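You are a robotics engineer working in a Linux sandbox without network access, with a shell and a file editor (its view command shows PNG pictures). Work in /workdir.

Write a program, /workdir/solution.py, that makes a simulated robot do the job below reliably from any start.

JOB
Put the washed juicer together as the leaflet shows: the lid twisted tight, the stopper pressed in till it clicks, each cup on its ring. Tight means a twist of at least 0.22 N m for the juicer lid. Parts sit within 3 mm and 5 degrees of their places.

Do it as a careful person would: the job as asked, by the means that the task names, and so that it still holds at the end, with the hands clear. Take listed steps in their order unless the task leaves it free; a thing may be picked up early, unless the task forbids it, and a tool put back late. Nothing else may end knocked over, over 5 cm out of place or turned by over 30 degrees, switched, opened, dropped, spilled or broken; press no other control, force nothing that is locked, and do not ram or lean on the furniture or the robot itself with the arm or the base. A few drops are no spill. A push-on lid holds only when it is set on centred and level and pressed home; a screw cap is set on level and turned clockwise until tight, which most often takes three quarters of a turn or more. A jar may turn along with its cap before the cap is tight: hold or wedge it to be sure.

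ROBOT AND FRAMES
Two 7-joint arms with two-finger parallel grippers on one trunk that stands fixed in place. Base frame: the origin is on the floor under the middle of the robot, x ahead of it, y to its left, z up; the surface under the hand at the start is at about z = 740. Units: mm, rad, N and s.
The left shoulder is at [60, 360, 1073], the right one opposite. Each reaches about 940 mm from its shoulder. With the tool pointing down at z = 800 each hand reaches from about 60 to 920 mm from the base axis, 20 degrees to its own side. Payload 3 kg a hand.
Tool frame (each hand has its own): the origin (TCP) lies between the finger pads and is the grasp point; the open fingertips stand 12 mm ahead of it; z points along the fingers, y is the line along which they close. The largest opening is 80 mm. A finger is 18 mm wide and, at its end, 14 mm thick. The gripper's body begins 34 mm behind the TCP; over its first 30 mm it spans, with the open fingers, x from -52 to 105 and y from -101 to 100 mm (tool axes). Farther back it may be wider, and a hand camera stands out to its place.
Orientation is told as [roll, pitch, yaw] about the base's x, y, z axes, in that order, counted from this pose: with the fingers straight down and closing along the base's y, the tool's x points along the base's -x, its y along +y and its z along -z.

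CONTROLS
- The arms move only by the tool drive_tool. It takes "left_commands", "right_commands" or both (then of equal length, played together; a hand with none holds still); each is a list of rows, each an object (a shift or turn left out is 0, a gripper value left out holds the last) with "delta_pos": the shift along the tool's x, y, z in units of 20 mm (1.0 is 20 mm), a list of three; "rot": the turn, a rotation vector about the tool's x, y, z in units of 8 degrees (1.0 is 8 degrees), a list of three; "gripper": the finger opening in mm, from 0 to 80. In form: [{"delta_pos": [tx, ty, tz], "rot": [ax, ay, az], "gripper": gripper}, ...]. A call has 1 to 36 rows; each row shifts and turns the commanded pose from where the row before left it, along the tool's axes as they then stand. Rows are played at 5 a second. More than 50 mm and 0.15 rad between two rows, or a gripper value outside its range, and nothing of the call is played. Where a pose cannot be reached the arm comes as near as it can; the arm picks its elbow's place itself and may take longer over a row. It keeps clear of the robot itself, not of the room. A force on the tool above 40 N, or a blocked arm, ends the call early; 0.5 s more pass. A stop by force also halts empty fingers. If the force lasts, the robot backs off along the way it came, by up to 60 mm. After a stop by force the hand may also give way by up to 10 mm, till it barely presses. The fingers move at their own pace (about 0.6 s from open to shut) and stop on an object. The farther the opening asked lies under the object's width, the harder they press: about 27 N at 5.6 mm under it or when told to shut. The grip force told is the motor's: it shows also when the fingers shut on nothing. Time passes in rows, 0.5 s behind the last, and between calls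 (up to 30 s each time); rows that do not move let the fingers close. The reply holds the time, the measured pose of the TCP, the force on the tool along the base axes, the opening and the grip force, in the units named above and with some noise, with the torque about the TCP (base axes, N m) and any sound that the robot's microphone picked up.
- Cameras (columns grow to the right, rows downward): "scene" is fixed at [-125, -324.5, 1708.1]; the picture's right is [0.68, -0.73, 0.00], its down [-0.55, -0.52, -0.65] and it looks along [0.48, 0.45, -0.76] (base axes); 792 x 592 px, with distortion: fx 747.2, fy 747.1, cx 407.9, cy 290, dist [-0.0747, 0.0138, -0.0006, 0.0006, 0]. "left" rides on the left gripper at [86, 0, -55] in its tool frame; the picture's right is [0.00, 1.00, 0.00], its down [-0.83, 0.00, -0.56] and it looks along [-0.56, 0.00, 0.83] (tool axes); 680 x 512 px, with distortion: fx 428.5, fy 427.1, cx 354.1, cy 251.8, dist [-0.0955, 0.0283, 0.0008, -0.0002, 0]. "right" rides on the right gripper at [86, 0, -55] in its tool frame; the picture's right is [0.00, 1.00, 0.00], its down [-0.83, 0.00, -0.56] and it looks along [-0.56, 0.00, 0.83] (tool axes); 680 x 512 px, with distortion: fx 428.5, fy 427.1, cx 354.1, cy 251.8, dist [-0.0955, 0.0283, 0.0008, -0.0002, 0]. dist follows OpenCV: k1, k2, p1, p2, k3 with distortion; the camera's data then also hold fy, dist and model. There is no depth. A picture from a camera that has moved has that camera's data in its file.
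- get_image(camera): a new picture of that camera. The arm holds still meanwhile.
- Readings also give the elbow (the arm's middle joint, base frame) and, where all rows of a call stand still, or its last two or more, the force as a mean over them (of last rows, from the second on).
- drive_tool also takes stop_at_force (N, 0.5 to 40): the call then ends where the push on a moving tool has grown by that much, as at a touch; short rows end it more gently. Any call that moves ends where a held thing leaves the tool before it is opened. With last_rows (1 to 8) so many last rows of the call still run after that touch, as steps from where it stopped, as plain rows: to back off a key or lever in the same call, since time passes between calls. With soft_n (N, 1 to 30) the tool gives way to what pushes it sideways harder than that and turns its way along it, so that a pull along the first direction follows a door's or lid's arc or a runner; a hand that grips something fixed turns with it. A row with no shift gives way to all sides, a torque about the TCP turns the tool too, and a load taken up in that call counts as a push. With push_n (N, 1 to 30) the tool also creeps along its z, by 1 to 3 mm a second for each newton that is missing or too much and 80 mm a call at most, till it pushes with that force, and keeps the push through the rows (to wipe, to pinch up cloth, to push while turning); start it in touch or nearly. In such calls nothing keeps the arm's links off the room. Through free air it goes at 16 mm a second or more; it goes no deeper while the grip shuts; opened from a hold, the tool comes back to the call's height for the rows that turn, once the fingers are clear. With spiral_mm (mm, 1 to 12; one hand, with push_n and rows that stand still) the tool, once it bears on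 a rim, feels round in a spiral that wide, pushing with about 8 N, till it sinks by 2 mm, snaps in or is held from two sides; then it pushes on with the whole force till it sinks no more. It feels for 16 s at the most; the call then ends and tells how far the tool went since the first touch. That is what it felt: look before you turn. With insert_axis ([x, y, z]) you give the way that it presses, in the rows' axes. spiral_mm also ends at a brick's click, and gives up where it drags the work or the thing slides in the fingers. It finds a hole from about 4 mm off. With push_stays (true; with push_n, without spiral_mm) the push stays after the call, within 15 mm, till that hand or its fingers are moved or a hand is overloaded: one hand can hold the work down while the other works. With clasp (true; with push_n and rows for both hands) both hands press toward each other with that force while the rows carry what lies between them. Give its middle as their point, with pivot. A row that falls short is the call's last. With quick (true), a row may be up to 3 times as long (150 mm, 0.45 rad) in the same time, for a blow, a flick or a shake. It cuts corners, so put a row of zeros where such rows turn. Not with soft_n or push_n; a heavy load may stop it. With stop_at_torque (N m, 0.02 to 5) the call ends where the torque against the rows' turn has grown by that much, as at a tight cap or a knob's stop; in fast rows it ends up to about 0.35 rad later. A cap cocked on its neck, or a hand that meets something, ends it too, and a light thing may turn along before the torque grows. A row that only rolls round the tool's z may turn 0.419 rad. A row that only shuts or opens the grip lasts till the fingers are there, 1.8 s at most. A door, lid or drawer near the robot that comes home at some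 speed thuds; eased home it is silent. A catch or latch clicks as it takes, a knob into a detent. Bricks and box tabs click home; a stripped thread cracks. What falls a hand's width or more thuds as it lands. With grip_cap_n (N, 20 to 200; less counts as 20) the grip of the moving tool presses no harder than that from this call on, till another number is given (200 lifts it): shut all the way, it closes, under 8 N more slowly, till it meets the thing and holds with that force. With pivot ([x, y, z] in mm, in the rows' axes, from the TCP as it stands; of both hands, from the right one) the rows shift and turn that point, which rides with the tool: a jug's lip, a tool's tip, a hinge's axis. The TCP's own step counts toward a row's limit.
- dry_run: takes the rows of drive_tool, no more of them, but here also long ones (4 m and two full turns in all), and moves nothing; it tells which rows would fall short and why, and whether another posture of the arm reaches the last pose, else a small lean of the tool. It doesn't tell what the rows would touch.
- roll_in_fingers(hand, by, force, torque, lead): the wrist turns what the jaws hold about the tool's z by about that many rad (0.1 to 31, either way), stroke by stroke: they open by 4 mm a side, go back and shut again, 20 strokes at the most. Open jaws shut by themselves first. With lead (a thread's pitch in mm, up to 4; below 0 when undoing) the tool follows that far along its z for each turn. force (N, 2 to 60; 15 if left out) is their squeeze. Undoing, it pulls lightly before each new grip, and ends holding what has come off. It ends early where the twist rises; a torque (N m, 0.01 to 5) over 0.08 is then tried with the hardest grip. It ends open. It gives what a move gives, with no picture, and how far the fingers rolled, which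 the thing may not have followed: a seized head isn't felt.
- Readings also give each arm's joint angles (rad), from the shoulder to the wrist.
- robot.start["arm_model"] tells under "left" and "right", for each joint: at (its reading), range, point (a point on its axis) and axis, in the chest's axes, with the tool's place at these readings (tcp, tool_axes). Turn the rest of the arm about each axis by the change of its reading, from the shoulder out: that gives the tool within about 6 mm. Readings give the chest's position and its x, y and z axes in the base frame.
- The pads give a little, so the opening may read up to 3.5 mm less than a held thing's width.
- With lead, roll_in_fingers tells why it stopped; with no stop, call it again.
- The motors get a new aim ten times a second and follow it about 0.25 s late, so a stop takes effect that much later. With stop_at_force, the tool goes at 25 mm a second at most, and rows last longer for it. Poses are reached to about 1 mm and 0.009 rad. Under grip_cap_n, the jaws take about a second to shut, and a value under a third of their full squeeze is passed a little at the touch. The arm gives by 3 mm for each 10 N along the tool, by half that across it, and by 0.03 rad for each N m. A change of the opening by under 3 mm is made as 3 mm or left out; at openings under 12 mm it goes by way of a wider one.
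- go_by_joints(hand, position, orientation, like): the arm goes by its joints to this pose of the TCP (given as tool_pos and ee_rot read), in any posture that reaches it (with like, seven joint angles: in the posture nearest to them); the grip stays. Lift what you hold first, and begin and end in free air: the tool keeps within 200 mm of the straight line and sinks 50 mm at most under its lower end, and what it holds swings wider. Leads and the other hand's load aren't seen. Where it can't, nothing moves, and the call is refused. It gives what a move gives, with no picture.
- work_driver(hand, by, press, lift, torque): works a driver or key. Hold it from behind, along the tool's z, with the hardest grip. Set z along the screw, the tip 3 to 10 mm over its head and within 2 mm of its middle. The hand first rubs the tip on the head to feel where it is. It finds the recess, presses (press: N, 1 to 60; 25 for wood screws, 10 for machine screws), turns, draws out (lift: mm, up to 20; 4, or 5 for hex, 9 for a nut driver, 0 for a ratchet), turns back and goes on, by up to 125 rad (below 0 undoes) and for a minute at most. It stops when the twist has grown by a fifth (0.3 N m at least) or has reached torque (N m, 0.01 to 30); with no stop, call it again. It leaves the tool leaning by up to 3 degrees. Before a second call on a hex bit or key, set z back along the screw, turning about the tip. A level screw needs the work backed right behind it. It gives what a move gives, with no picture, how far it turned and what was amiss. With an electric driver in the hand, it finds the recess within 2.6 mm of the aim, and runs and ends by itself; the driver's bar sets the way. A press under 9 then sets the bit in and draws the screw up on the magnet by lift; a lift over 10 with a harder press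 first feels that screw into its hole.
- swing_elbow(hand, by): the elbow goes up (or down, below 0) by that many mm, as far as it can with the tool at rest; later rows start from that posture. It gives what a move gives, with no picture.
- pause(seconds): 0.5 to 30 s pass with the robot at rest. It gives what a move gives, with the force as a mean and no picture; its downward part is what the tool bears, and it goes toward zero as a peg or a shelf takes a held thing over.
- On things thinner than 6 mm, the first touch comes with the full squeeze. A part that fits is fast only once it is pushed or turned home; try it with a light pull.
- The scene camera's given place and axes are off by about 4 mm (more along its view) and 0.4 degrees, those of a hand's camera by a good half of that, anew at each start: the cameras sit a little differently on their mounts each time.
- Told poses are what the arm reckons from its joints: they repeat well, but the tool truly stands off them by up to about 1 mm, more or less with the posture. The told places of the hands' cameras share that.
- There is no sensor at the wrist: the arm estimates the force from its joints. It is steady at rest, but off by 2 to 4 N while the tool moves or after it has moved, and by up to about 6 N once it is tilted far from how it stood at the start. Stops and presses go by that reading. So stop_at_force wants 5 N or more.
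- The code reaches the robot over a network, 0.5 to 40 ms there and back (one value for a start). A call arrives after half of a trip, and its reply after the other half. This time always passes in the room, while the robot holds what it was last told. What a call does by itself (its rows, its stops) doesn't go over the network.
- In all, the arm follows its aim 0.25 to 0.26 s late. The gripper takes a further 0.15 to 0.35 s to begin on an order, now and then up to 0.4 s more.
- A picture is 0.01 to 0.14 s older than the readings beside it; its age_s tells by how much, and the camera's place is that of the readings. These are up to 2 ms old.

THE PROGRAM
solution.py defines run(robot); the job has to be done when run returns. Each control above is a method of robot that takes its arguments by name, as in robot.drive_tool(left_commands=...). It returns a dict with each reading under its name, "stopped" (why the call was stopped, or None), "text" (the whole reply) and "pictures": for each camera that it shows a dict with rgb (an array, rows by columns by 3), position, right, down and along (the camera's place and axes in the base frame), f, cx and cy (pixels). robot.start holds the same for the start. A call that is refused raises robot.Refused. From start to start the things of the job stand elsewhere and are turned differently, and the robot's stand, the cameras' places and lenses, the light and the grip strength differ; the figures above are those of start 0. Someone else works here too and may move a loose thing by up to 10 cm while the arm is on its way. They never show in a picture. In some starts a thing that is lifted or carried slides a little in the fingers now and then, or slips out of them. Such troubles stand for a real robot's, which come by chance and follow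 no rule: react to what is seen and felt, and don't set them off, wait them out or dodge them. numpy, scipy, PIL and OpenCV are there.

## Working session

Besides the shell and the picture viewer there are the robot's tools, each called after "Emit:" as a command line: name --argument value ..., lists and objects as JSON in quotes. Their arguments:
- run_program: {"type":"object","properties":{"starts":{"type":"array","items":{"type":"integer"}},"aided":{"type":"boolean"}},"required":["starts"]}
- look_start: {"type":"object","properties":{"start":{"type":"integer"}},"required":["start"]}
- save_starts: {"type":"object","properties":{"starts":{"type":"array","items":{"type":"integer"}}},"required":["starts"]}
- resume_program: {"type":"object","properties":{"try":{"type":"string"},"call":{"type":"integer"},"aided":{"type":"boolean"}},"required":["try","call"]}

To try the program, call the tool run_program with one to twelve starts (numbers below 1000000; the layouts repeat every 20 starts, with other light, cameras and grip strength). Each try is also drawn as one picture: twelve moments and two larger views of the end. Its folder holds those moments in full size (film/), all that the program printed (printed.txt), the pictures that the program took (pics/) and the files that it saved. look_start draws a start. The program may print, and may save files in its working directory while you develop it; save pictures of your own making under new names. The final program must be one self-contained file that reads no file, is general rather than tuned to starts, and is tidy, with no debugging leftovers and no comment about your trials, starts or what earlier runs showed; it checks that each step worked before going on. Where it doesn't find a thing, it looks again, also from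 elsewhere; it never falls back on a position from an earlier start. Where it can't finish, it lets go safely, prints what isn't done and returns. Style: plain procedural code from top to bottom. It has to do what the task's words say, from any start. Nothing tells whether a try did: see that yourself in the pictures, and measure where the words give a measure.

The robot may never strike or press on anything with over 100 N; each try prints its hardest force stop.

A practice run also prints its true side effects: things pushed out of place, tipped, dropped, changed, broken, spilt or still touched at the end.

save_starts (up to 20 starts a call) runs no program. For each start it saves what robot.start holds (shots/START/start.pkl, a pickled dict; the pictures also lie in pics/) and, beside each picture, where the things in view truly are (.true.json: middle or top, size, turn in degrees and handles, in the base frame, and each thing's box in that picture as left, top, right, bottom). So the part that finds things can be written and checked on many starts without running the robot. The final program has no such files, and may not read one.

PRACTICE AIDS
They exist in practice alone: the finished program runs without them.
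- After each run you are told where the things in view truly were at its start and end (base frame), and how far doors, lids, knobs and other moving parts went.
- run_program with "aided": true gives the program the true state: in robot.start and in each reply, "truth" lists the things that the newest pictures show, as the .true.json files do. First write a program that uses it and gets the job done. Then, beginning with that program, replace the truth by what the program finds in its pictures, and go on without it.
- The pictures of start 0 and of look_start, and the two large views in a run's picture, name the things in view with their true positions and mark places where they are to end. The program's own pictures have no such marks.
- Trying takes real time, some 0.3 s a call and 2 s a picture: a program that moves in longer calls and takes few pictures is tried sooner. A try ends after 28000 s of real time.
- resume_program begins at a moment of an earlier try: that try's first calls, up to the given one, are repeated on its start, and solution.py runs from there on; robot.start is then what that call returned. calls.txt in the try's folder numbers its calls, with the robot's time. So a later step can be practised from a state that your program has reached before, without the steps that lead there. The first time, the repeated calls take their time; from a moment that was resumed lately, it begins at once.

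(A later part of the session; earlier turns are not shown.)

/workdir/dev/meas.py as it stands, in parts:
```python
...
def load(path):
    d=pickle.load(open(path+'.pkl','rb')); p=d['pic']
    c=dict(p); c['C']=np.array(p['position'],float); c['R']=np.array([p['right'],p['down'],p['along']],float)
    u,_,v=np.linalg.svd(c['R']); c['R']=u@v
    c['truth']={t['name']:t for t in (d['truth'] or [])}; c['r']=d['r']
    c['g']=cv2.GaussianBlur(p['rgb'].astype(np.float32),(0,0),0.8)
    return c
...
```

Emit:
run_program --starts '[260,261,262,263,264,265]'

```text
start 260: the program ran to its end; ended at 1048 s after 780 calls; force stops 0; side effects: none; picture: runs/051_start260/film.png
truly, at the start (base frame, mm): juicer motor middle [520.0, 150.0, 803.0], turned -90.0 degrees; juicer bowl middle [694.0, 478.0, 765.0], turned -77.0 degrees; shaft seal middle [557.0, 485.0, 746.0], turned 69.0 degrees; sweeper cage middle [352.0, 377.0, 767.0], turned 120.0 degrees; juice strainer middle [473.0, 375.0, 772.0], turned 1.0 degrees; juicer auger middle [301.0, 121.0, 777.0], turned 107.0 degrees; feed hopper middle [742.0, -275.0, 762.0], turned 156.0 degrees; food pusher middle [378.0, -80.0, 784.0], turned -86.0 degrees; pulp gate middle [559.0, 338.0, 756.0], turned -96.0 degrees; juice cup middle [608.0, 638.0, 778.0], turned -71.0 degrees; pulp cup middle [446.0, -225.0, 778.0], turned 95.0 degrees; juicer lid middle [516.0, -89.0, 787.0], turned 98.0 degrees; spout stopper middle [348.0, -168.0, 752.0], turned -92.0 degrees
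truly, at the end (base frame, mm): juicer motor middle [520.0, 150.0, 803.0], turned -90.0 degrees; juicer bowl middle [516.0, 153.0, 860.0], turned -91.0 degrees; sweeper cage middle [520.0, 151.0, 866.0], turned 174.0 degrees; juice strainer middle [519.0, 151.0, 871.0], turned -46.0 degrees; juicer auger middle [520.0, 150.0, 885.0], turned 97.0 degrees; feed hopper middle [519.0, 150.0, 980.0], turned 156.0 degrees; food pusher middle [519.0, 150.0, 972.0], turned -86.0 degrees; pulp gate middle [519.0, 68.0, 864.0], turned -91.0 degrees; juice cup middle [520.0, 250.0, 785.0], turned 79.0 degrees; pulp cup middle [520.0, 50.0, 785.0], turned 35.0 degrees; juicer lid middle [520.0, 150.0, 922.0], turned -81.0 degrees; spout stopper middle [520.0, 239.0, 865.0], turned 166.0 degrees
Trouble: the strainer is not in the left hand
Trouble: the strainer is not in the left hand
Trouble: the hopper is not in the right hand
Trouble: the hopper is not in the right hand
The juicer is put together.

start 261: the program ran to its end; ended at 798 s after 618 calls; force stops 0; side effects: none; picture: runs/051_start261/film.png
truly, at the start (base frame, mm): juicer motor middle [536.0, 107.0, 803.0], turned -98.0 degrees; juicer bowl middle [690.0, 415.0, 765.0], turned -118.0 degrees; shaft seal middle [336.0, -111.0, 746.0], turned 107.0 degrees; sweeper cage middle [341.0, 234.0, 767.0], turned -150.0 degrees; juice strainer middle [450.0, 390.0, 772.0], turned -52.0 degrees; juicer auger middle [302.0, 119.0, 777.0], turned 89.0 degrees; feed hopper middle [498.0, -328.0, 762.0], turned -68.0 degrees; food pusher middle [308.0, 35.0, 784.0], turned 18.0 degrees; pulp gate middle [468.0, 291.0, 756.0], turned 54.0 degrees; juice cup middle [449.0, 518.0, 778.0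], turned -92.0 degrees; pulp cup middle [463.0, -204.0, 778.0], turned -43.0 degrees; juicer lid middle [612.0, -136.0, 787.0], turned 104.0 degrees; spout stopper middle [374.0, -253.0, 752.0], turned 101.0 degrees; stopper block middle [385.0, 100.0, 749.0], turned -90.0 degrees; juicer leaflet middle [802.0, 22.0, 873.0], turned -90.0 degrees
truly, at the end (base frame, mm): juicer motor middle [536.0, 107.0, 803.0], turned -98.0 degrees; juicer bowl middle [532.0, 111.0, 860.0], turned -98.0 degrees; sweeper cage middle [535.0, 108.0, 866.0], turned 157.0 degrees; juice strainer middle [536.0, 108.0, 871.0], turned -120.0 degrees; juicer auger middle [536.0, 107.0, 885.0], turned 82.0 degrees; feed hopper middle [535.0, 109.0, 980.0], turned -136.0 degrees; food pusher middle [535.0, 108.0, 971.0], turned 9.0 degrees; pulp gate middle [525.0, 27.0, 864.0], turned -98.0 degrees; juice cup middle [550.0, 206.0, 785.0], turned 35.0 degrees; pulp cup middle [522.0, 8.0, 785.0], turned -111.0 degrees; juicer lid middle [536.0, 108.0, 922.0], turned -84.0 degrees; spout stopper middle [548.0, 196.0, 865.0], turned 35.0 degrees
Trouble: the bowl is not where it was
The juicer is put together.

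start 262: the program ran to its end; ended at 742 s after 577 calls; force stops 0; side effects: none; picture: runs/051_start262/film.png
truly, at the start (base frame, mm): juicer motor middle [661.0, 61.0, 803.0], turned -88.0 degrees; juicer bowl middle [713.0, 340.0, 765.0], turned -68.0 degrees; shaft seal middle [776.0, 51.0, 746.0], turned 7.0 degrees; sweeper cage middle [507.0, 174.0, 767.0], turned -168.0 degrees; juice strainer middle [530.0, 413.0, 772.0], turned 52.0 degrees; juicer auger middle [491.0, -35.0, 777.0], turned -101.0 degrees; feed hopper middle [749.0, -387.0, 762.0], turned 112.0 degrees; food pusher middle [520.0, -369.0, 784.0], turned 93.0 degrees; pulp gate middle [561.0, -34.0, 756.0], turned 149.0 degrees; juice cup middle [716.0, 512.0, 778.0], turned 43.0 degrees; pulp cup middle [597.0, -305.0, 778.0], turned 178.0 degrees; juicer lid middle [661.0, -165.0, 787.0], turned -105.0 degrees; spout stopper middle [529.0, -175.0, 752.0], turned -39.0 degrees; stopper block middle [535.0, 50.0, 749.0], turned -90.0 degrees; juicer leaflet middle [939.0, 87.0, 873.0], turned -85.0 degrees
truly, at the end (base frame, mm): juicer motor middle [661.0, 61.0, 803.0], turned -88.0 degrees; juicer bowl middle [657.0, 64.0, 860.0], turned -89.0 degrees; sweeper cage middle [661.0, 60.0, 866.0], turned 178.0 degrees; juice strainer middle [662.0, 61.0, 871.0], turned 98.0 degrees; juicer auger middle [661.0, 61.0, 885.0], turned -96.0 degrees; feed hopper middle [661.0, 61.0, 980.0], turned 173.0 degrees; food pusher middle [661.0, 61.0, 972.0], turned 62.0 degrees; pulp gate middle [663.0, -21.0, 864.0], turned -90.0 degrees; juice cup middle [658.0, 160.0, 785.0], turned -133.0 degrees; pulp cup middle [665.0, -39.0, 785.0], turned 45.0 degrees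; juicer lid middle [661.0, 61.0, 922.0], turned 76.0 degrees; spout stopper middle [659.0, 149.0, 865.0], turned -115.0 degrees
The juicer is put together.

start 263: the program ran to its end; ended at 1162 s after 881 calls; force stops 0; side effects: none; picture: runs/051_start263/film.png
truly, at the start (base frame, mm): juicer motor middle [518.0, 47.0, 803.0], turned -88.0 degrees; juicer bowl middle [595.0, 347.0, 765.0], turned -85.0 degrees; shaft seal middle [317.0, 69.0, 746.0], turned -78.0 degrees; sweeper cage middle [412.0, 297.0, 767.0], turned -90.0 degrees; juice strainer middle [455.0, 407.0, 772.0], turned 174.0 degrees; juicer auger middle [476.0, -350.0, 777.0], turned -97.0 degrees; feed hopper middle [642.0, -343.0, 762.0], turned -63.0 degrees; food pusher middle [480.0, -262.0, 784.0], turned 22.0 degrees; pulp gate middle [740.0, -212.0, 756.0], turned 28.0 degrees; juice cup middle [564.0, 513.0, 778.0], turned 70.0 degrees; pulp cup middle [606.0, -158.0, 778.0], turned -52.0 degrees; juicer lid middle [333.0, -154.0, 787.0], turned 96.0 degrees; spout stopper middle [625.0, 106.0, 752.0], turned 138.0 degrees; stopper block middle [385.0, 50.0, 749.0], turned -90.0 degrees
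truly, at the end (base frame, mm): juicer motor middle [518.0, 47.0, 803.0], turned -88.0 degrees; juicer bowl middle [639.0, 366.0, 765.0], turned 60.0 degrees; shaft seal middle [317.0, 69.0, 746.0], turned -78.0 degrees; sweeper cage middle [412.0, 297.0, 767.0], turned -90.0 degrees; juice strainer middle [455.0, 407.0, 772.0], turned 174.0 degrees; juicer auger middle [476.0, -350.0, 777.0], turned -97.0 degrees; feed hopper middle [642.0, -343.0, 762.0], turned -63.0 degrees; food pusher middle [480.0, -262.0, 784.0], turned 22.0 degrees; pulp gate middle [740.0, -212.0, 756.0], turned 28.0 degrees; juice cup middle [564.0, 513.0, 778.0], turned 70.0 degrees; pulp cup middle [606.0, -158.0, 778.0], turned -52.0 degrees; juicer lid middle [333.0, -154.0, 787.0], turned 96.0 degrees; spout stopper middle [625.0, 106.0, 752.0], turned 138.0 degrees
Trouble: the bowl is not where it was
Trouble: the bowl does not go on to its seat
Trouble: the bowl does not go on to its seat
Trouble: the bowl does not go on to its seat
Trouble: the bowl does not go on to its seat
Trouble: the bowl does not go on to its seat
Trouble: the bowl does not go on to its seat
Trouble: the bowl does not go on to its seat
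Not done: put the bowl on, put the seal on, press the seal down, put the cage on, put the strainer on, put the auger on, put the lid on, twist the lid tight, put the gate on, put the stopper on, press the stopper in, square the bowl, put the hopper on, put the pusher on, put the pulp cup on, put the juice cup on

start 264: the program ran to its end; ended at 880 s after 691 calls; force stops 0; side effects: none; picture: runs/051_start264/film.png
truly, at the start (base frame, mm): juicer motor middle [557.0, 13.0, 803.0], turned -91.0 degrees; juicer bowl middle [644.0, 291.0, 765.0], turned -80.0 degrees; shaft seal middle [343.0, -13.0, 746.0], turned -55.0 degrees; sweeper cage middle [499.0, 254.0, 767.0], turned 69.0 degrees; juice strainer middle [479.0, 406.0, 772.0], turned 130.0 degrees; juicer auger middle [413.0, -139.0, 777.0], turned -95.0 degrees; feed hopper middle [624.0, -441.0, 762.0], turned -54.0 degrees; food pusher middle [415.0, -221.0, 784.0], turned -75.0 degrees; pulp gate middle [441.0, 125.0, 756.0], turned 94.0 degrees; juice cup middle [792.0, 436.0, 778.0], turned 165.0 degrees; pulp cup middle [450.0, -375.0, 778.0], turned 176.0 degrees; juicer lid middle [592.0, -271.0, 787.0], turned 84.0 degrees; spout stopper middle [595.0, -171.0, 752.0], turned 141.0 degrees; stopper block middle [435.0, 0.0, 749.0], turned -90.0 degrees; juicer leaflet middle [832.0, -55.0, 873.0], turned -78.0 degrees
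truly, at the end (base frame, mm): juicer motor middle [557.0, 13.0, 803.0], turned -91.0 degrees; juicer bowl middle [553.0, 15.0, 860.0], turned -91.0 degrees; sweeper cage middle [557.0, 12.0, 866.0], turned 22.0 degrees; juice strainer middle [557.0, 13.0, 871.0], turned 88.0 degrees; juicer auger middle [557.0, 12.0, 885.0], turned -91.0 degrees; feed hopper middle [556.0, 12.0, 980.0], turned -55.0 degrees; food pusher middle [556.0, 12.0, 972.0], turned -77.0 degrees; pulp gate middle [556.0, -69.0, 864.0], turned -90.0 degrees; juice cup middle [558.0, 113.0, 785.0], turned -140.0 degrees; pulp cup middle [555.0, -87.0, 785.0], turned 100.0 degrees; juicer lid middle [557.0, 13.0, 922.0], turned -96.0 degrees; spout stopper middle [558.0, 101.0, 865.0], turned -65.0 degrees
Trouble: the seal is not where it was
Trouble: the juice cup is not in the left hand
Trouble: the left hand was stopped on its way
The juicer is put together.

start 265: the program ran to its end; ended at 912 s after 737 calls; force stops 0; side effects: none; picture: runs/051_start265/film.png
truly, at the start (base frame, mm): juicer motor middle [626.0, -21.0, 803.0], turned -90.0 degrees; juicer bowl middle [716.0, 300.0, 765.0], turned -112.0 degrees; shaft seal middle [411.0, 142.0, 746.0], turned 143.0 degrees; sweeper cage middle [558.0, 257.0, 767.0], turned 99.0 degrees; juice strainer middle [500.0, 452.0, 772.0], turned -91.0 degrees; juicer auger middle [406.0, -13.0, 777.0], turned -141.0 degrees; feed hopper middle [618.0, -442.0, 762.0], turned 71.0 degrees; food pusher middle [392.0, -216.0, 784.0], turned -176.0 degrees; pulp gate middle [725.0, -9.0, 756.0], turned 26.0 degrees; juice cup middle [430.0, 265.0, 778.0], turned -53.0 degrees; pulp cup middle [536.0, -318.0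, 778.0], turned 12.0 degrees; juicer lid middle [663.0, -264.0, 787.0], turned 80.0 degrees; spout stopper middle [474.0, 134.0, 752.0], turned 65.0 degrees; stopper block middle [485.0, 0.0, 749.0], turned -90.0 degrees; juicer leaflet middle [886.0, -73.0, 873.0], turned -83.0 degrees
truly, at the end (base frame, mm): juicer motor middle [626.0, -21.0, 803.0], turned -90.0 degrees; juicer bowl middle [622.0, -18.0, 860.0], turned -91.0 degrees; sweeper cage middle [627.0, -22.0, 866.0], turned 133.0 degrees; juice strainer middle [626.0, -21.0, 871.0], turned 59.0 degrees; juicer auger middle [626.0, -21.0, 885.0], turned -145.0 degrees; feed hopper middle [625.0, -21.0, 980.0], turned 67.0 degrees; food pusher middle [625.0, -21.0, 972.0], turned -177.0 degrees; pulp gate middle [624.0, -103.0, 864.0], turned 88.0 degrees; juice cup middle [625.0, 79.0, 785.0], turned 22.0 degrees; pulp cup middle [626.0, -122.0, 785.0], turned -48.0 degrees; juicer lid middle [625.0, -21.0, 922.0], turned -102.0 degrees; spout stopper middle [627.0, 67.0, 865.0], turned 98.0 degrees
Trouble: the seal is not in the right hand
Trouble: the seal is not in the right hand
Trouble: the seal is not in the right hand
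The juicer is put together.
```

View /workdir/runs/051_start263/film.png

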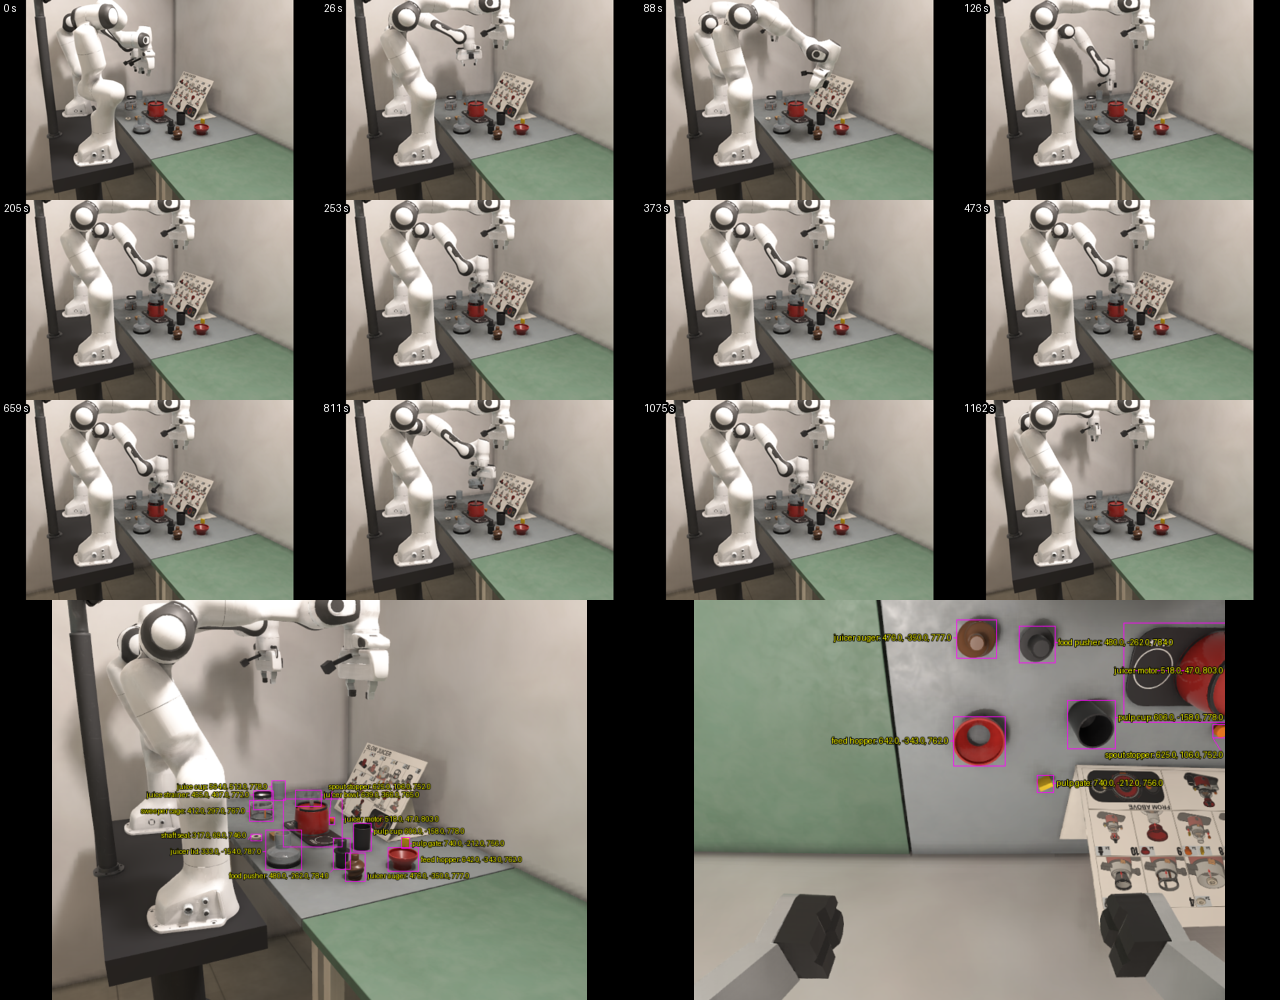

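```bash
cd /workdir; ls runs/051_start263/pics | grep png | tr '\n' ' ' | cut -c1-900; cat src/d_search.py
```

```text
000_left.png 000_right.png 000_scene.png 010_left.png 014_left.png 017_left.png 020_left.png 024_left.png 027_left.png 030_left.png 034_left.png 042_right.png 046_right.png 049_right.png 052_right.png 056_right.png 059_right.png 062_right.png 066_right.png 073_right.png 076_right.png 080_right.png 094_left.png 098_left.png 105_left.png 109_left.png 113_left.png 120_left.png 124_left.png 135_left.png 139_left.png 145_left.png 150_left.png 155_left.png 161_left.png 166_left.png 172_left.png 177_left.png 184_left.png 190_left.png 197_left.png 202_left.png 215_left.png 228_left.png 231_left.png 234_left.png 240_left.png 243_left.png 252_left.png 257_left.png 262_left.png 267_left.png 272_left.png 278_left.png 283_left.png 288_left.png 293_left.png 298_left.png 304_left.png 309_left.png 314_left.png 326_left.png 339_left.png 344_left.png 347_left.png 354_left.png 357_left.png 364_left.png 368
# ---------------------------------------------------------------- finding things

GRID = 2.0
SURE, SEEN = 0.42, 0.25


def scene(*without):
    """All known things but the named ones, as a list of (name, place)."""
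    return [(name, place) for name, place in where.items() if name not in without]


def on_table(name, shift=3.0, turn=3.0):
    return freedom([shift, shift, 0.5], [0, 0, turn if SHAPES[name]['period'] else 0])


def open_pixels(view, blockers):
    """A map of the pixels that are not covered by the fingers or the given things."""
    covered = np.zeros(view['size'][::-1], np.uint8)
    for name, place in blockers + view['fingers']:
        skin = SHAPES[name]['skin']
        pixels, depth = project(view, carry(place, skin[skin[:, 2] > 8] if name == 'motor' else skin))
        if (depth > 20).any():
            cv2.fillConvexPoly(covered, cv2.convexHull(pixels[depth > 20].astype(np.int32)), 1)
    return covered == 0


def layer(views, masks, xs, ys, z, slack):
    """How well the views together show an edge of each direction, and each colour, over a level plane:
    from 0 to 255."""
    grid = np.stack([*np.meshgrid(xs, ys, indexing='ij'), np.full((len(xs), len(ys)), z)], -1).reshape(-1, 3)
    total, count = np.zeros((SECTORS + len(COLOURS), len(grid)), np.float32), np.full(len(grid), 0.3, np.float32)
    for view, mask in zip(views, masks):
        pixels, depth = project(view, grid)
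        seen = np.nonzero(in_picture(view, pixels) & mask[cell(view, pixels)])[0]
        pixels, reach = pixels[seen].astype(np.float32), slack * view['lens'][0, 0] / depth[seen]
        index = cell(view, pixels)
        steps = [project(view, grid[seen] + axis)[0] - pixels for axis in np.eye(3)[:2]]
        for sector in range(SECTORS):
            along = steps[0] * np.cos(sector * np.pi / SECTORS) + steps[1] * np.sin(sector * np.pi / SECTORS)
            way = view['points'][view['nearest'][(sector_of(along[:, ::-1] * [-1, 1]), *index)]] - pixels
            total[sector, seen] += np.exp(-0.5 * np.minimum((way ** 2).sum(1) / reach ** 2, 50))
        total[SECTORS:, seen] += view['colours'][index] >> np.arange(len(COLOURS))[:, None] & 1
        count[seen] += 1
    return np.round(255 * total / count).astype(np.uint8).reshape(-1, len(xs), len(ys))


def guesses(views, name, low, high, blockers, slack=1.5, number=5):
    """The likeliest places of a thing that stands on the table between the corners low and high."""
    model, margin = SHAPES[name], int(SHAPES[name]['radius'] / GRID) + 16
    xs, ys = [np.arange(low[i] - margin * GRID, high[i] + margin * GRID, GRID) for i in (0, 1)]
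    masks = [open_pixels(view, blockers) for view in views]
    marks = model['marks'][::len(model['marks']) // 90 + 1]
    paint = [(SECTORS + COLOURS.index(colour), spots[::len(spots) // 15 + 1]) for colour, spots in model['paint']]
    heights = {round(z) for points in [marks] + [spots for _, spots in paint] for z in points[:, 2]}
    strips = np.array_split(xs, len(xs) // 80 + 1)
    layers = {z: np.hstack([layer(views, masks, strip, ys, TABLE + z, slack) for strip in strips]) for z in heights}

    def mean(kinds, points):
        cells = np.round(points[:, :2] / GRID).astype(int) + margin
        total = np.zeros((len(xs) - 2 * margin, len(ys) - 2 * margin), np.uint16)
        for kind, (i, j), z in zip(kinds, cells, points[:, 2]):
            total += layers[round(z)][kind, i:i + len(total), j:j + total.shape[1]]
        return total / (255 * len(points))

    yaws = np.arange(0, model['period'] or 1e-3, min(2.5 * slack / model['radius'], 0.2))
    score, best_yaw = 0.0, 0.0
    for yaw in yaws:
        turn = upright([0, 0, 0], yaw)
        kinds = sector_of(carry(turn, marks[:, 3:]))
        value = mean(kinds, carry(turn, marks[:, :3]))
        for kind, spots in paint:
            value = value * (0.25 + mean([kind] * len(spots), carry(turn, spots)))
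        score, best_yaw = np.maximum(score, value), np.where(value > score, yaw, best_yaw)
    grid = np.stack(np.meshgrid(xs[margin:-margin], ys[margin:-margin], [TABLE], indexing='ij'), -1)[:, :, 0]
    for other, place in scene(name):
        if place[2, 3] < TABLE + 3:
            score[gap(other, local(place, grid + 3 * UP)) < 3] = 0
            score[np.linalg.norm(grid - place[:3, 3], axis=-1) < 25] = 0
    found = []
    for _ in range(number):
        k = np.unravel_index(score.argmax(), score.shape)
        found.append(upright(grid[k], best_yaw[k]))
        score[np.linalg.norm(grid - grid[k], axis=-1) < 8] = 0
    return found


def merit(result, by_colour=0.7):
    """How well the views bear a fit out, from 0 to 1."""
    return result['edges'] * (1 - by_colour + by_colour * result['colour']) * result['count'] / (result['count'] + 10)


def better(*findings):
    """The best of some findings, each a (quality, place)."""
    return max(findings, key=lambda finding: finding[0])


def search(views, name, low, high, slack=1.5):
    """The best place for a thing on the table, and how well the views bear it out."""
    blockers = [thing for thing in scene(name) if thing[0] in ('motor', 'leaflet')]
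    best = (0.0, None)
    for place in guesses(views, name, low, high, blockers, slack):
        near = [view for view in views if in_picture(view, project(view, carry(place, SHAPES[name]['skin']))[0]).any()]
        result = fit(near, name, place, scene(name), on_table(name, 2 * slack, 2.0), starts=40)
        best = better(best, (merit(result), result['place']))
    return best


def leeway(name, place, shift, turn):
    """How far the place of a thing that stands or lies somewhere may be off."""
    return on_table(name, shift, turn) if tilt_of(place) < 2 * DEG else freedom([shift, shift, 1.0], [2, 2, turn])


def odd_spots(views, name, low, high, number=10):
    """Points on the table at which the views show edges and the colour of a thing, and no known thing stands."""
    model = SHAPES[name]
    xs, ys = [np.arange(low[i], high[i], 4.0) for i in (0, 1)]
    masks = [open_pixels(view, scene(name)) for view in views]
    shown = layer(views, masks, xs, ys, TABLE + 0.7 * model['radius'], 3.0) / 255
    edges, colour = [cv2.GaussianBlur(part, (0, 0), model['reach'] / 8)
                     for part in (shown[:SECTORS].mean(0), shown[SECTORS + COLOURS.index(model['paint'][-1][0])])]
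    score, grid = edges * (0.1 + colour), np.stack(np.meshgrid(xs, ys, [TABLE], indexing='ij'), -1)[:, :, 0]
    spots = []
    while len(spots) < number and score.max() > 0:
        spots.append(grid[np.unravel_index(score.argmax(), score.shape)])
        score[np.linalg.norm(grid - spots[-1], axis=-1) < 0.7 * model['reach']] = 0
    return spots


def room_round(name, place):
    """How near a thing at a place comes to the others; below zero it would be inside one."""
    skin = carry(place, SHAPES[name]['skin'])
    return min(gap(other, local(theirs, skin)).min() for other, theirs in scene(name))


def search_fallen(views, name, spots, leaning=False):
    """The best place for a thing that has fallen near one of the spots, on to the table or on to the
    plate of the motor, and how well the views bear it out. One that leans on another may have any tilt."""
    model, best = SHAPES[name], (0.0, None)
    sides = np.arange(0, model['period'] or 1e-3, 60 * DEG)
    rests = [(tilt * np.sin(side), tilt * np.cos(side)) for tilt in range(15, 180, 25) for side in sides]
    for spot in spots:
        on_plate = gap('motor', local(where['motor'], spot + 3 * UP)) < 0
        spot = spot + 6 * UP * on_plate
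        near = [view for view in views if in_picture(view, project(view, spot + 10 * UP)[0])]
        near = sorted(near, key=lambda view: not in_sight(view, spot + [model['reach'] * UP], scene(name))[0])[:5]
        for rest in rests if leaning else model['rests'] + [(0, 0)] * int(on_plate):
            lying = laid_down(name, Rotation.from_rotvec(np.array([*rest, 0]) * DEG).as_matrix())
            turns, trials = model['period'] or rest[1] % 180, []
            spread = freedom([model['reach'] / 4] * 2 + [1 + 4 * leaning], [8 * leaning] * 2 + [8 * bool(turns)])
            for place in [upright(spot, yaw) @ lying for yaw in np.arange(0, 360 if turns else 1, 20) * DEG]:
                if room_round(name, place) > -8 - model['reach'] / 3:
                    result = fit(near, name, place, scene(name), spread, carry(place, model['middle']), starts=48)
                    trials.append((merit(result), result['place']))
            for _, place in sorted(trials, key=lambda trial: -trial[0])[:2]:
                middle = carry(place, model['middle'])
                result = fit(near, name, place, scene(name), leeway(name, place, 3, 4), middle)
                if -8 < room_round(name, result['place']) < (10 if leaning else np.inf):
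                    best = better(best, (merit(result), result['place']))
        if best[0] > SURE + 0.08:
            break
    return best


def sighting(view, name, place):
    """How far a view shows a thing off its place, as x, y, z and yaw; the weight of that; and how it
    changes with a twist of the camera. None if the thing does not show well."""
    spread = freedom([2.5, 2.5, 2.5 if name == 'pads' else 1.5], [0, 0, bool(SHAPES[name]['period'])])
    result = fit([dict(view, fingers=[]) if name == 'pads' else view], name, place, scene(name), spread, starts=40)
    if result['edges'] < 0.4 or result['count'] < 0.3 * len(SHAPES[name]['marks']):
        return None
    model, camera, parts = result['models'][0], camera_of(view), [0, 1, 2, 5]
    apart = misses(model, result['twist'][None])[1][0]
    rates = np.einsum('ni,nij->nj', model['normals'], model['rates'])[:, parts]
    known = (rates.T * np.exp(-0.5 * (apart / model['slack']) ** 2) / model['slack'] ** 2) @ rates * 0.3
    spread = np.linalg.inv(known + np.diag([1e-3, 1e-3, 1e-3, 1.0])) + np.diag([0.3, 0.3, 0.5, 0.003]) ** 2
    effect = -np.kron(np.eye(2), camera[:3, :3])
    effect[:3, 3:] = -np.cross(camera[:3, :3].T, place[:3, 3] - camera[:3, 3]).T
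    seen = np.append((result['place'] - place)[:3, 3], yaw_of(result['place'] @ np.linalg.inv(place)))
    return seen, np.linalg.inv(spread), effect[parts]


def calibrate(views, names):
    """Adjusts the mounts of the cameras and the places of the things till all views agree, and show
    the pads of the open fingers where they are."""
    size = 12 + 3 * len(names)
    normal = np.diag(np.concatenate([np.tile([2.0] * 3 + [0.005] * 3, 2), np.tile([5, 5, 0.1], len(names))]) ** -2.0)
    mounts = [mount.setdefault(hand, np.eye(4)) for hand in HANDS]
    so_far = np.ravel([[place[:3, 3], Rotation.from_matrix(place[:3, :3]).as_rotvec()] for place in mounts])
    pull = -normal[:, :12] @ so_far
    rows = []
    for view in views:
        for n, name in enumerate([*names, 'pads']):
            found = sighting(view, name, where.get(name, view['tool']))
            if found:
                effect = np.zeros((4, size + 3))
                effect[:, 6 * HANDS.index(view['hand']) + np.arange(6)] = found[2]
                effect[[0, 1, 3], 12 + 3 * n + np.arange(3)] = 1
                rows.append((effect[:, :size], found[1], found[0]))
    step = np.zeros(size)
    for tolerance in (1e4, 30, 10, 10):
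        trust = [1 / (1 + (seen - a @ step) @ w @ (seen - a @ step) / tolerance) for a, w, seen in rows]
        step = np.linalg.solve(normal + sum(t * a.T @ w @ a for t, (a, w, _) in zip(trust, rows)),
                               pull + sum(t * a.T @ w @ seen for t, (a, w, seen) in zip(trust, rows)))
    for hand, twist in zip(HANDS, step[:12].reshape(2, 6)):
        mount[hand] = mount[hand] @ shifted(twist, np.zeros(3))
    for name, (x, y, yaw) in zip(names, step[12:].reshape(-1, 3)):
        where[name] = upright([*where[name][:2, 3] + [x, y], TABLE], yaw_of(where[name]) + yaw)
```

```bash
cd /workdir; python - <<'E'
import cv2, numpy as np, json
ns=['073_right','076_right','094_left','109_left','124_left','135_left','139_left','161_left','252_left']
ims=[]
for n in ns:
    im=cv2.imread(f'runs/051_start263/pics/{n}.png'); j=json.load(open(f'runs/051_start263/pics/{n}.json'))
    im=cv2.resize(im,None,fx=0.75,fy=0.75); cv2.putText(im,n+' '+str(np.round(j['position']))+' %.0f'%np.degrees(np.arctan2(j['right'][1],j['right'][0])-np.pi/2),(5,20),0,0.5,(0,255,255),1); ims.append(im)
cv2.imwrite('pics/a.png',np.vstack([np.hstack(ims[i:i+3]) for i in (0,3,6)]))
E
sed -n 40,150p src/b_shapes.py
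```

```text
    Rests are its tilts, in degrees about its x and y, when it has fallen over; the coat is its paint
    then, unless it has one colour all over."""
    skin = []
    for solid in solids:
        z0, z1 = solid['z']
        for t in np.linspace(0, 1, int((z1 - z0) / 9) + 2):
            size = (1 - t) * np.array(solid['low']) + t * np.array(solid['high'])
            z = z0 + t * (z1 - z0)
            skin.append(ring(size[0], z, solid['x'])[::2] if len(size) == 1 else outline(z, *size, step=7))
    skin = np.vstack(skin)[:, :3]
    middle = (skin.min(0) + skin.max(0)) / 2
    all_over = [(paint[0][0], 0.93 * skin[::len(skin) // 150 + 1] + 0.07 * middle)] if len(paint) == 1 else paint
    paint, coat = [[(colour, np.vstack(spots)[:, :3]) for colour, *spots in kind] for kind in (paint, coat or all_over)]
    return dict(solids=solids, marks=np.vstack(marks), edges=np.vstack([*marks, *edges]), flanks=flanks, rests=rests,
                paint=paint, coat=coat, period=period, skin=skin, middle=middle, height=skin[:, 2].max(),
                reach=np.linalg.norm(skin - middle, axis=1).max(), radius=np.hypot(skin[:, 0], skin[:, 1]).max())


def cup(clear, paint, edges):
    return shape([tube(0, 76, 26.8, 29.7, 2.5, clear=clear), tube(0, 4, 26.8, clear=clear)],
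                 [ring(30, 75.6), ring(27.15, 75.7)], paint, [ring(27.1, 0.4), *edges], [(27.1, 0, 29.9, 76, 0)],
                 rests=[(0, 88), (0, 180)])


SHAPES = {
    'motor': shape(
        [block(0, 6, (-140, 140, -65, 65)), tube(6, 95, 60, 57), tube(95, 102, 55.8, wall=4.3), tube(95, 126, 7, 5)],
        [ring(r, 6, x) for r in (31.3, 33.6) for x in (-100, 100)]
        + [ring(r, 102, arc=(-70, 250)) for r in (51.6, 55.8)],
        [('red', ring(25, 95), ring(40, 95)),
         ('light', *[line((x - 18, y, 6), (x + 18, y, 6)) for x in (-100, 100) for y in (-45, -41)])],
        [line((-105, y, 6), (105, y, 6), 6) for y in (-65, 65)] + [line((x, -30, 6), (x, 30, 6)) for x in (-140, 140)],
        period=2 * np.pi),
    'leaflet': shape(
        [block(0, 265, (-210, 210, -96, 96), (-210, 210, 52, 56))],
        [line((-210, -96, 1), (210, -96, 1), 5)],
        [('red', [(x, -80.6, 28) for x in (-162, -42, 106, 136)], [(x, -37.6, 105) for x in (-162, -82, 0, 162)]),
         ('dark', [(x, -80.6, 28) for x in (56, 66, 86, 156)]),
         ('light', [(x, -80.6, 28) for x in (-110, -95, 10, 30)])],
        [line((x, -96, 1), (x, 52, 265), 5) for x in (-210, 210)], period=2 * np.pi),
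    'block': shape(
        [block(0, 18, (-20, 20, -20, 20))], [outline(18, -20, 20, -20, 20), ring(6.5, 18)],
        [('tan', ring(14, 18))], [outline(0, -20, 20, -20, 20), posts(0, 18, -20, 20, -20, 20)], period=np.pi / 2),
    'hopper': shape(
        [tube(0, 16, 28.7, wall=3), tube(16, 36.5, 28.7, 44.5, 5), tube(36.5, 45, 44.5, wall=3.3)],
        [ring(44.8, 45.2), ring(41.1, 45.1)], [('red', ring(43, 45), ring(33, 29))],
        [ring(44.8, 36.4), ring(41.1, 36.5), ring(20.9, 15.7), ring(29, 1)],
        [(29, 0, 29, 16, 0), (44.7, 36.5, 44.7, 45, 0)], rests=[(0, 67), (0, 180)]),
    'bowl': shape(
        [tube(0, 50, 49.5, wall=2.5, clear=True), tube(0, 4, 49.5, wall=37), tube(0, 29.7, 11.5, x=-88.5),
         block(10, 24, (-82, -49, -8, 8)), block(0, 16, (-11, 11, -56, -49)), block(8, 12, (49, 92, -16, 16)),
         block(12, 30, (48, 93, -16.5, -14.5)), block(12, 30, (48, 93, 14.5, 16.5))],
        [ring(49.5, 50), ring(47, 50), ring(49.5, 4), ring(12.8, 4), ring(11.4, 29.7, -88.5), ring(6.1, 29.7, -88.5),
         outline(16, -11, 11, -56, -49), *[line((50, y, 30), (93, y, 30)) for y in (-16.8, 16.8)]],
        [('orange', outline(16, -9, 9, -55, -51)), ('dark', ring(30, 4), ring(8, 29.7, -88.5))],
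        [line((-79, y, 24), (-52, y, 24)) for y in (-8, 8)] + [line((50, y, 30), (93, y, 30)) for y in (-14.4, 14.4)]
        + [line((93, y, 10), (93, y, 30)) for y in (-16.7, 16.7)] + [line((93, -16, 9.7), (93, 16, 9.7), 1)],
        [(10.8, 0, 11.5, 29.7, -88.5), (49.5, 0, 49.5, 50, 0)], period=2 * np.pi, rests=[(-90, 0), (0, 180)]),
    'seal': shape(
        [tube(0, 4, 12, wall=3.5), tube(4, 12, 17.7, wall=9.2)],
        [ring(18.1, 11.3), ring(8.5, 11.8)], [('white', ring(13, 12))],
        [ring(18.1, 3.6), ring(9, 0)], [(18.1, 4, 18.1, 12, 0)], rests=[(0, 90), (0, 180)]),
    'gate': shape(
        [block(0, 2.2, (-3.5, 3.5, -13.3, 13.3), (-5, 5, -13.3, 13.3)), block(2.2, 32, (-5, 5, -13.3, 13.3))],
        [outline(31.9, -4.95, 4.95, -12.8, 12.8, 1.5)], [('yellow', outline(32, -2, 2, -10.5, 10.5))],
        [outline(0.3, -3.55, 3.55, -12.8, 12.8, 1.5), posts(2, 31, -4.95, 4.95, -12.8, 12.8),
         *[line((x, -12.8, 2), (x, 12.8, 2), 1.5) for x in (-4.95, 4.95)]],
        period=np.pi, rests=[(0, 90), (90, 0)]),
    'stopper': shape(
        [tube(0, 11.5, 5.8), tube(11.5, 21.5, 11), tube(21.5, 24, 11, 9)],
        [ring(11.1, 21.6)], [('orange', ring(7, 24))],
        [ring(9.4, 23.4), ring(11, 11.5), ring(5.7, 0)], [(11, 11.5, 11, 21.5, 0), (5.9, 0, 5.9, 11.5, 0)],
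        rests=[(0, 66), (0, 90), (0, 180)]),
    'auger': shape(
        [tube(0, 30, 19.5, 27), tube(30, 48, 28), tube(48, 58, 27, 20), tube(58, 72, 11), tube(72, 74, 10, 8)],
        [ring(10.7, 72.9)], [('brown', ring(6, 74), ring(17, 58))],
        [ring(11, 57.5), ring(20, -0.5)], [(11, 58, 11, 72, 0)], rests=[(0, 80), (0, 120)]),
    'cage': shape(
        [tube(0, 6, 45.5, wall=4.3), tube(6, 44, 45.5, wall=4.3, clear=True), tube(44, 55, 45.5, wall=4.3)],
        [ring(r, z) for r in (45.5, 41.2) for z in (55, 6)], [('light', ring(43.5, 55))],
        [ring(45.5, 44), ring(41.2, 44), ring(45.5, 0.5)], rests=[(0, 90), (0, 180)],
        coat=[('plain', ring(45.3, 49), ring(45.3, 3))]),
    'strainer': shape(
        [tube(0, 8, 27.2, wall=8.8), tube(8, 51.5, 27.2, 38.3, 2), tube(51.5, 63.5, 39.5, wall=3.3)],
        [ring(39.5, 63.5), ring(36.2, 63.5)], [('dark', ring(37.8, 63.5))],
        [ring(39.5, 51.5), ring(36, 52.3), ring(18.4, 7), ring(27, 0.5), ring(27.3, 8)],
        [(27.2, 8, 38.3, 51, 0), (39.5, 51.5, 39.5, 63.5, 0)], rests=[(0, 76), (0, 180)],
        coat=[('dark', ring(39.3, 57), ring(27, 4), ring(23, 0))]),
    'lid': shape(
        [tube(0, 14, 53.7, wall=3.3), tube(14, 36, 49.7, wall=2.5, clear=True),
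         tube(36, 50, 49.7, 24.6, 5, clear=True), tube(50, 95, 24.6, wall=4, clear=True)],
        [ring(24.6, 95), ring(20.8, 95), ring(53.7, 14), ring(49.7, 36.3), ring(20.8, 50)], [('plain', ring(35, 44))],
        [ring(53.7, 0), ring(47.2, 14), ring(24.7, 50.8)], [(24.6, 50, 24.6, 95, 0)], rests=[(0, 113)]),
    'pulp cup': cup(False, [('dark', ring(28, 76), ring(10, 60))], []),
    'pusher': shape(
        [tube(0, 43, 19), tube(43, 50, 19, 25), tube(50, 53, 25), tube(53, 86, 14), tube(86, 88, 14, 11)],
        [ring(13.9, 85), ring(25, 52.5)], [('dark', ring(7, 88), ring(20, 53))],
        [ring(19, -1), ring(13.9, 52.8)], [(13.9, 53, 13.9, 85, 0), (19.4, 0, 19.4, 43, 0)],
        rests=[(0, 84), (0, 108)]),
    'juice cup': cup(True, [('plain', ring(28, 76))], [ring(24.1, 3.8)]),
    'finger': shape(
        [block(-12, 12, (-9, 9, 0, 16), (-9, 9, 0, 14)), block(-36, -12, (-11, 11, 2, 30), (-10, 10, 0, 18))],
        [outline(12, -9, 9, 0, 14)], []),
    'pads': shape(
        [block(-5.9, 9.2, (-9, 9, 40, 49)), block(-5.9, 9.2, (-9, 9, -49, -40))],
        [line((x0, side * y0, z0), (x1, side * y1, z1), 0.5) for side in (1, -1) for x0, y0, z0, x1, y1, z1 in (
            (9, 49, -6, 9, 49, 9), (9, 39, 9.2, 9, 50, 9.2),
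            (9, 48.7, -5.9, -9, 48.7, -5.9), (-9, 40, -5.6, -9, 49, -5.6))],
        [('dark', *[line((9, y, -5), (9, y, 8)) for y in (-45, 45)])], period=np.pi),
}
```

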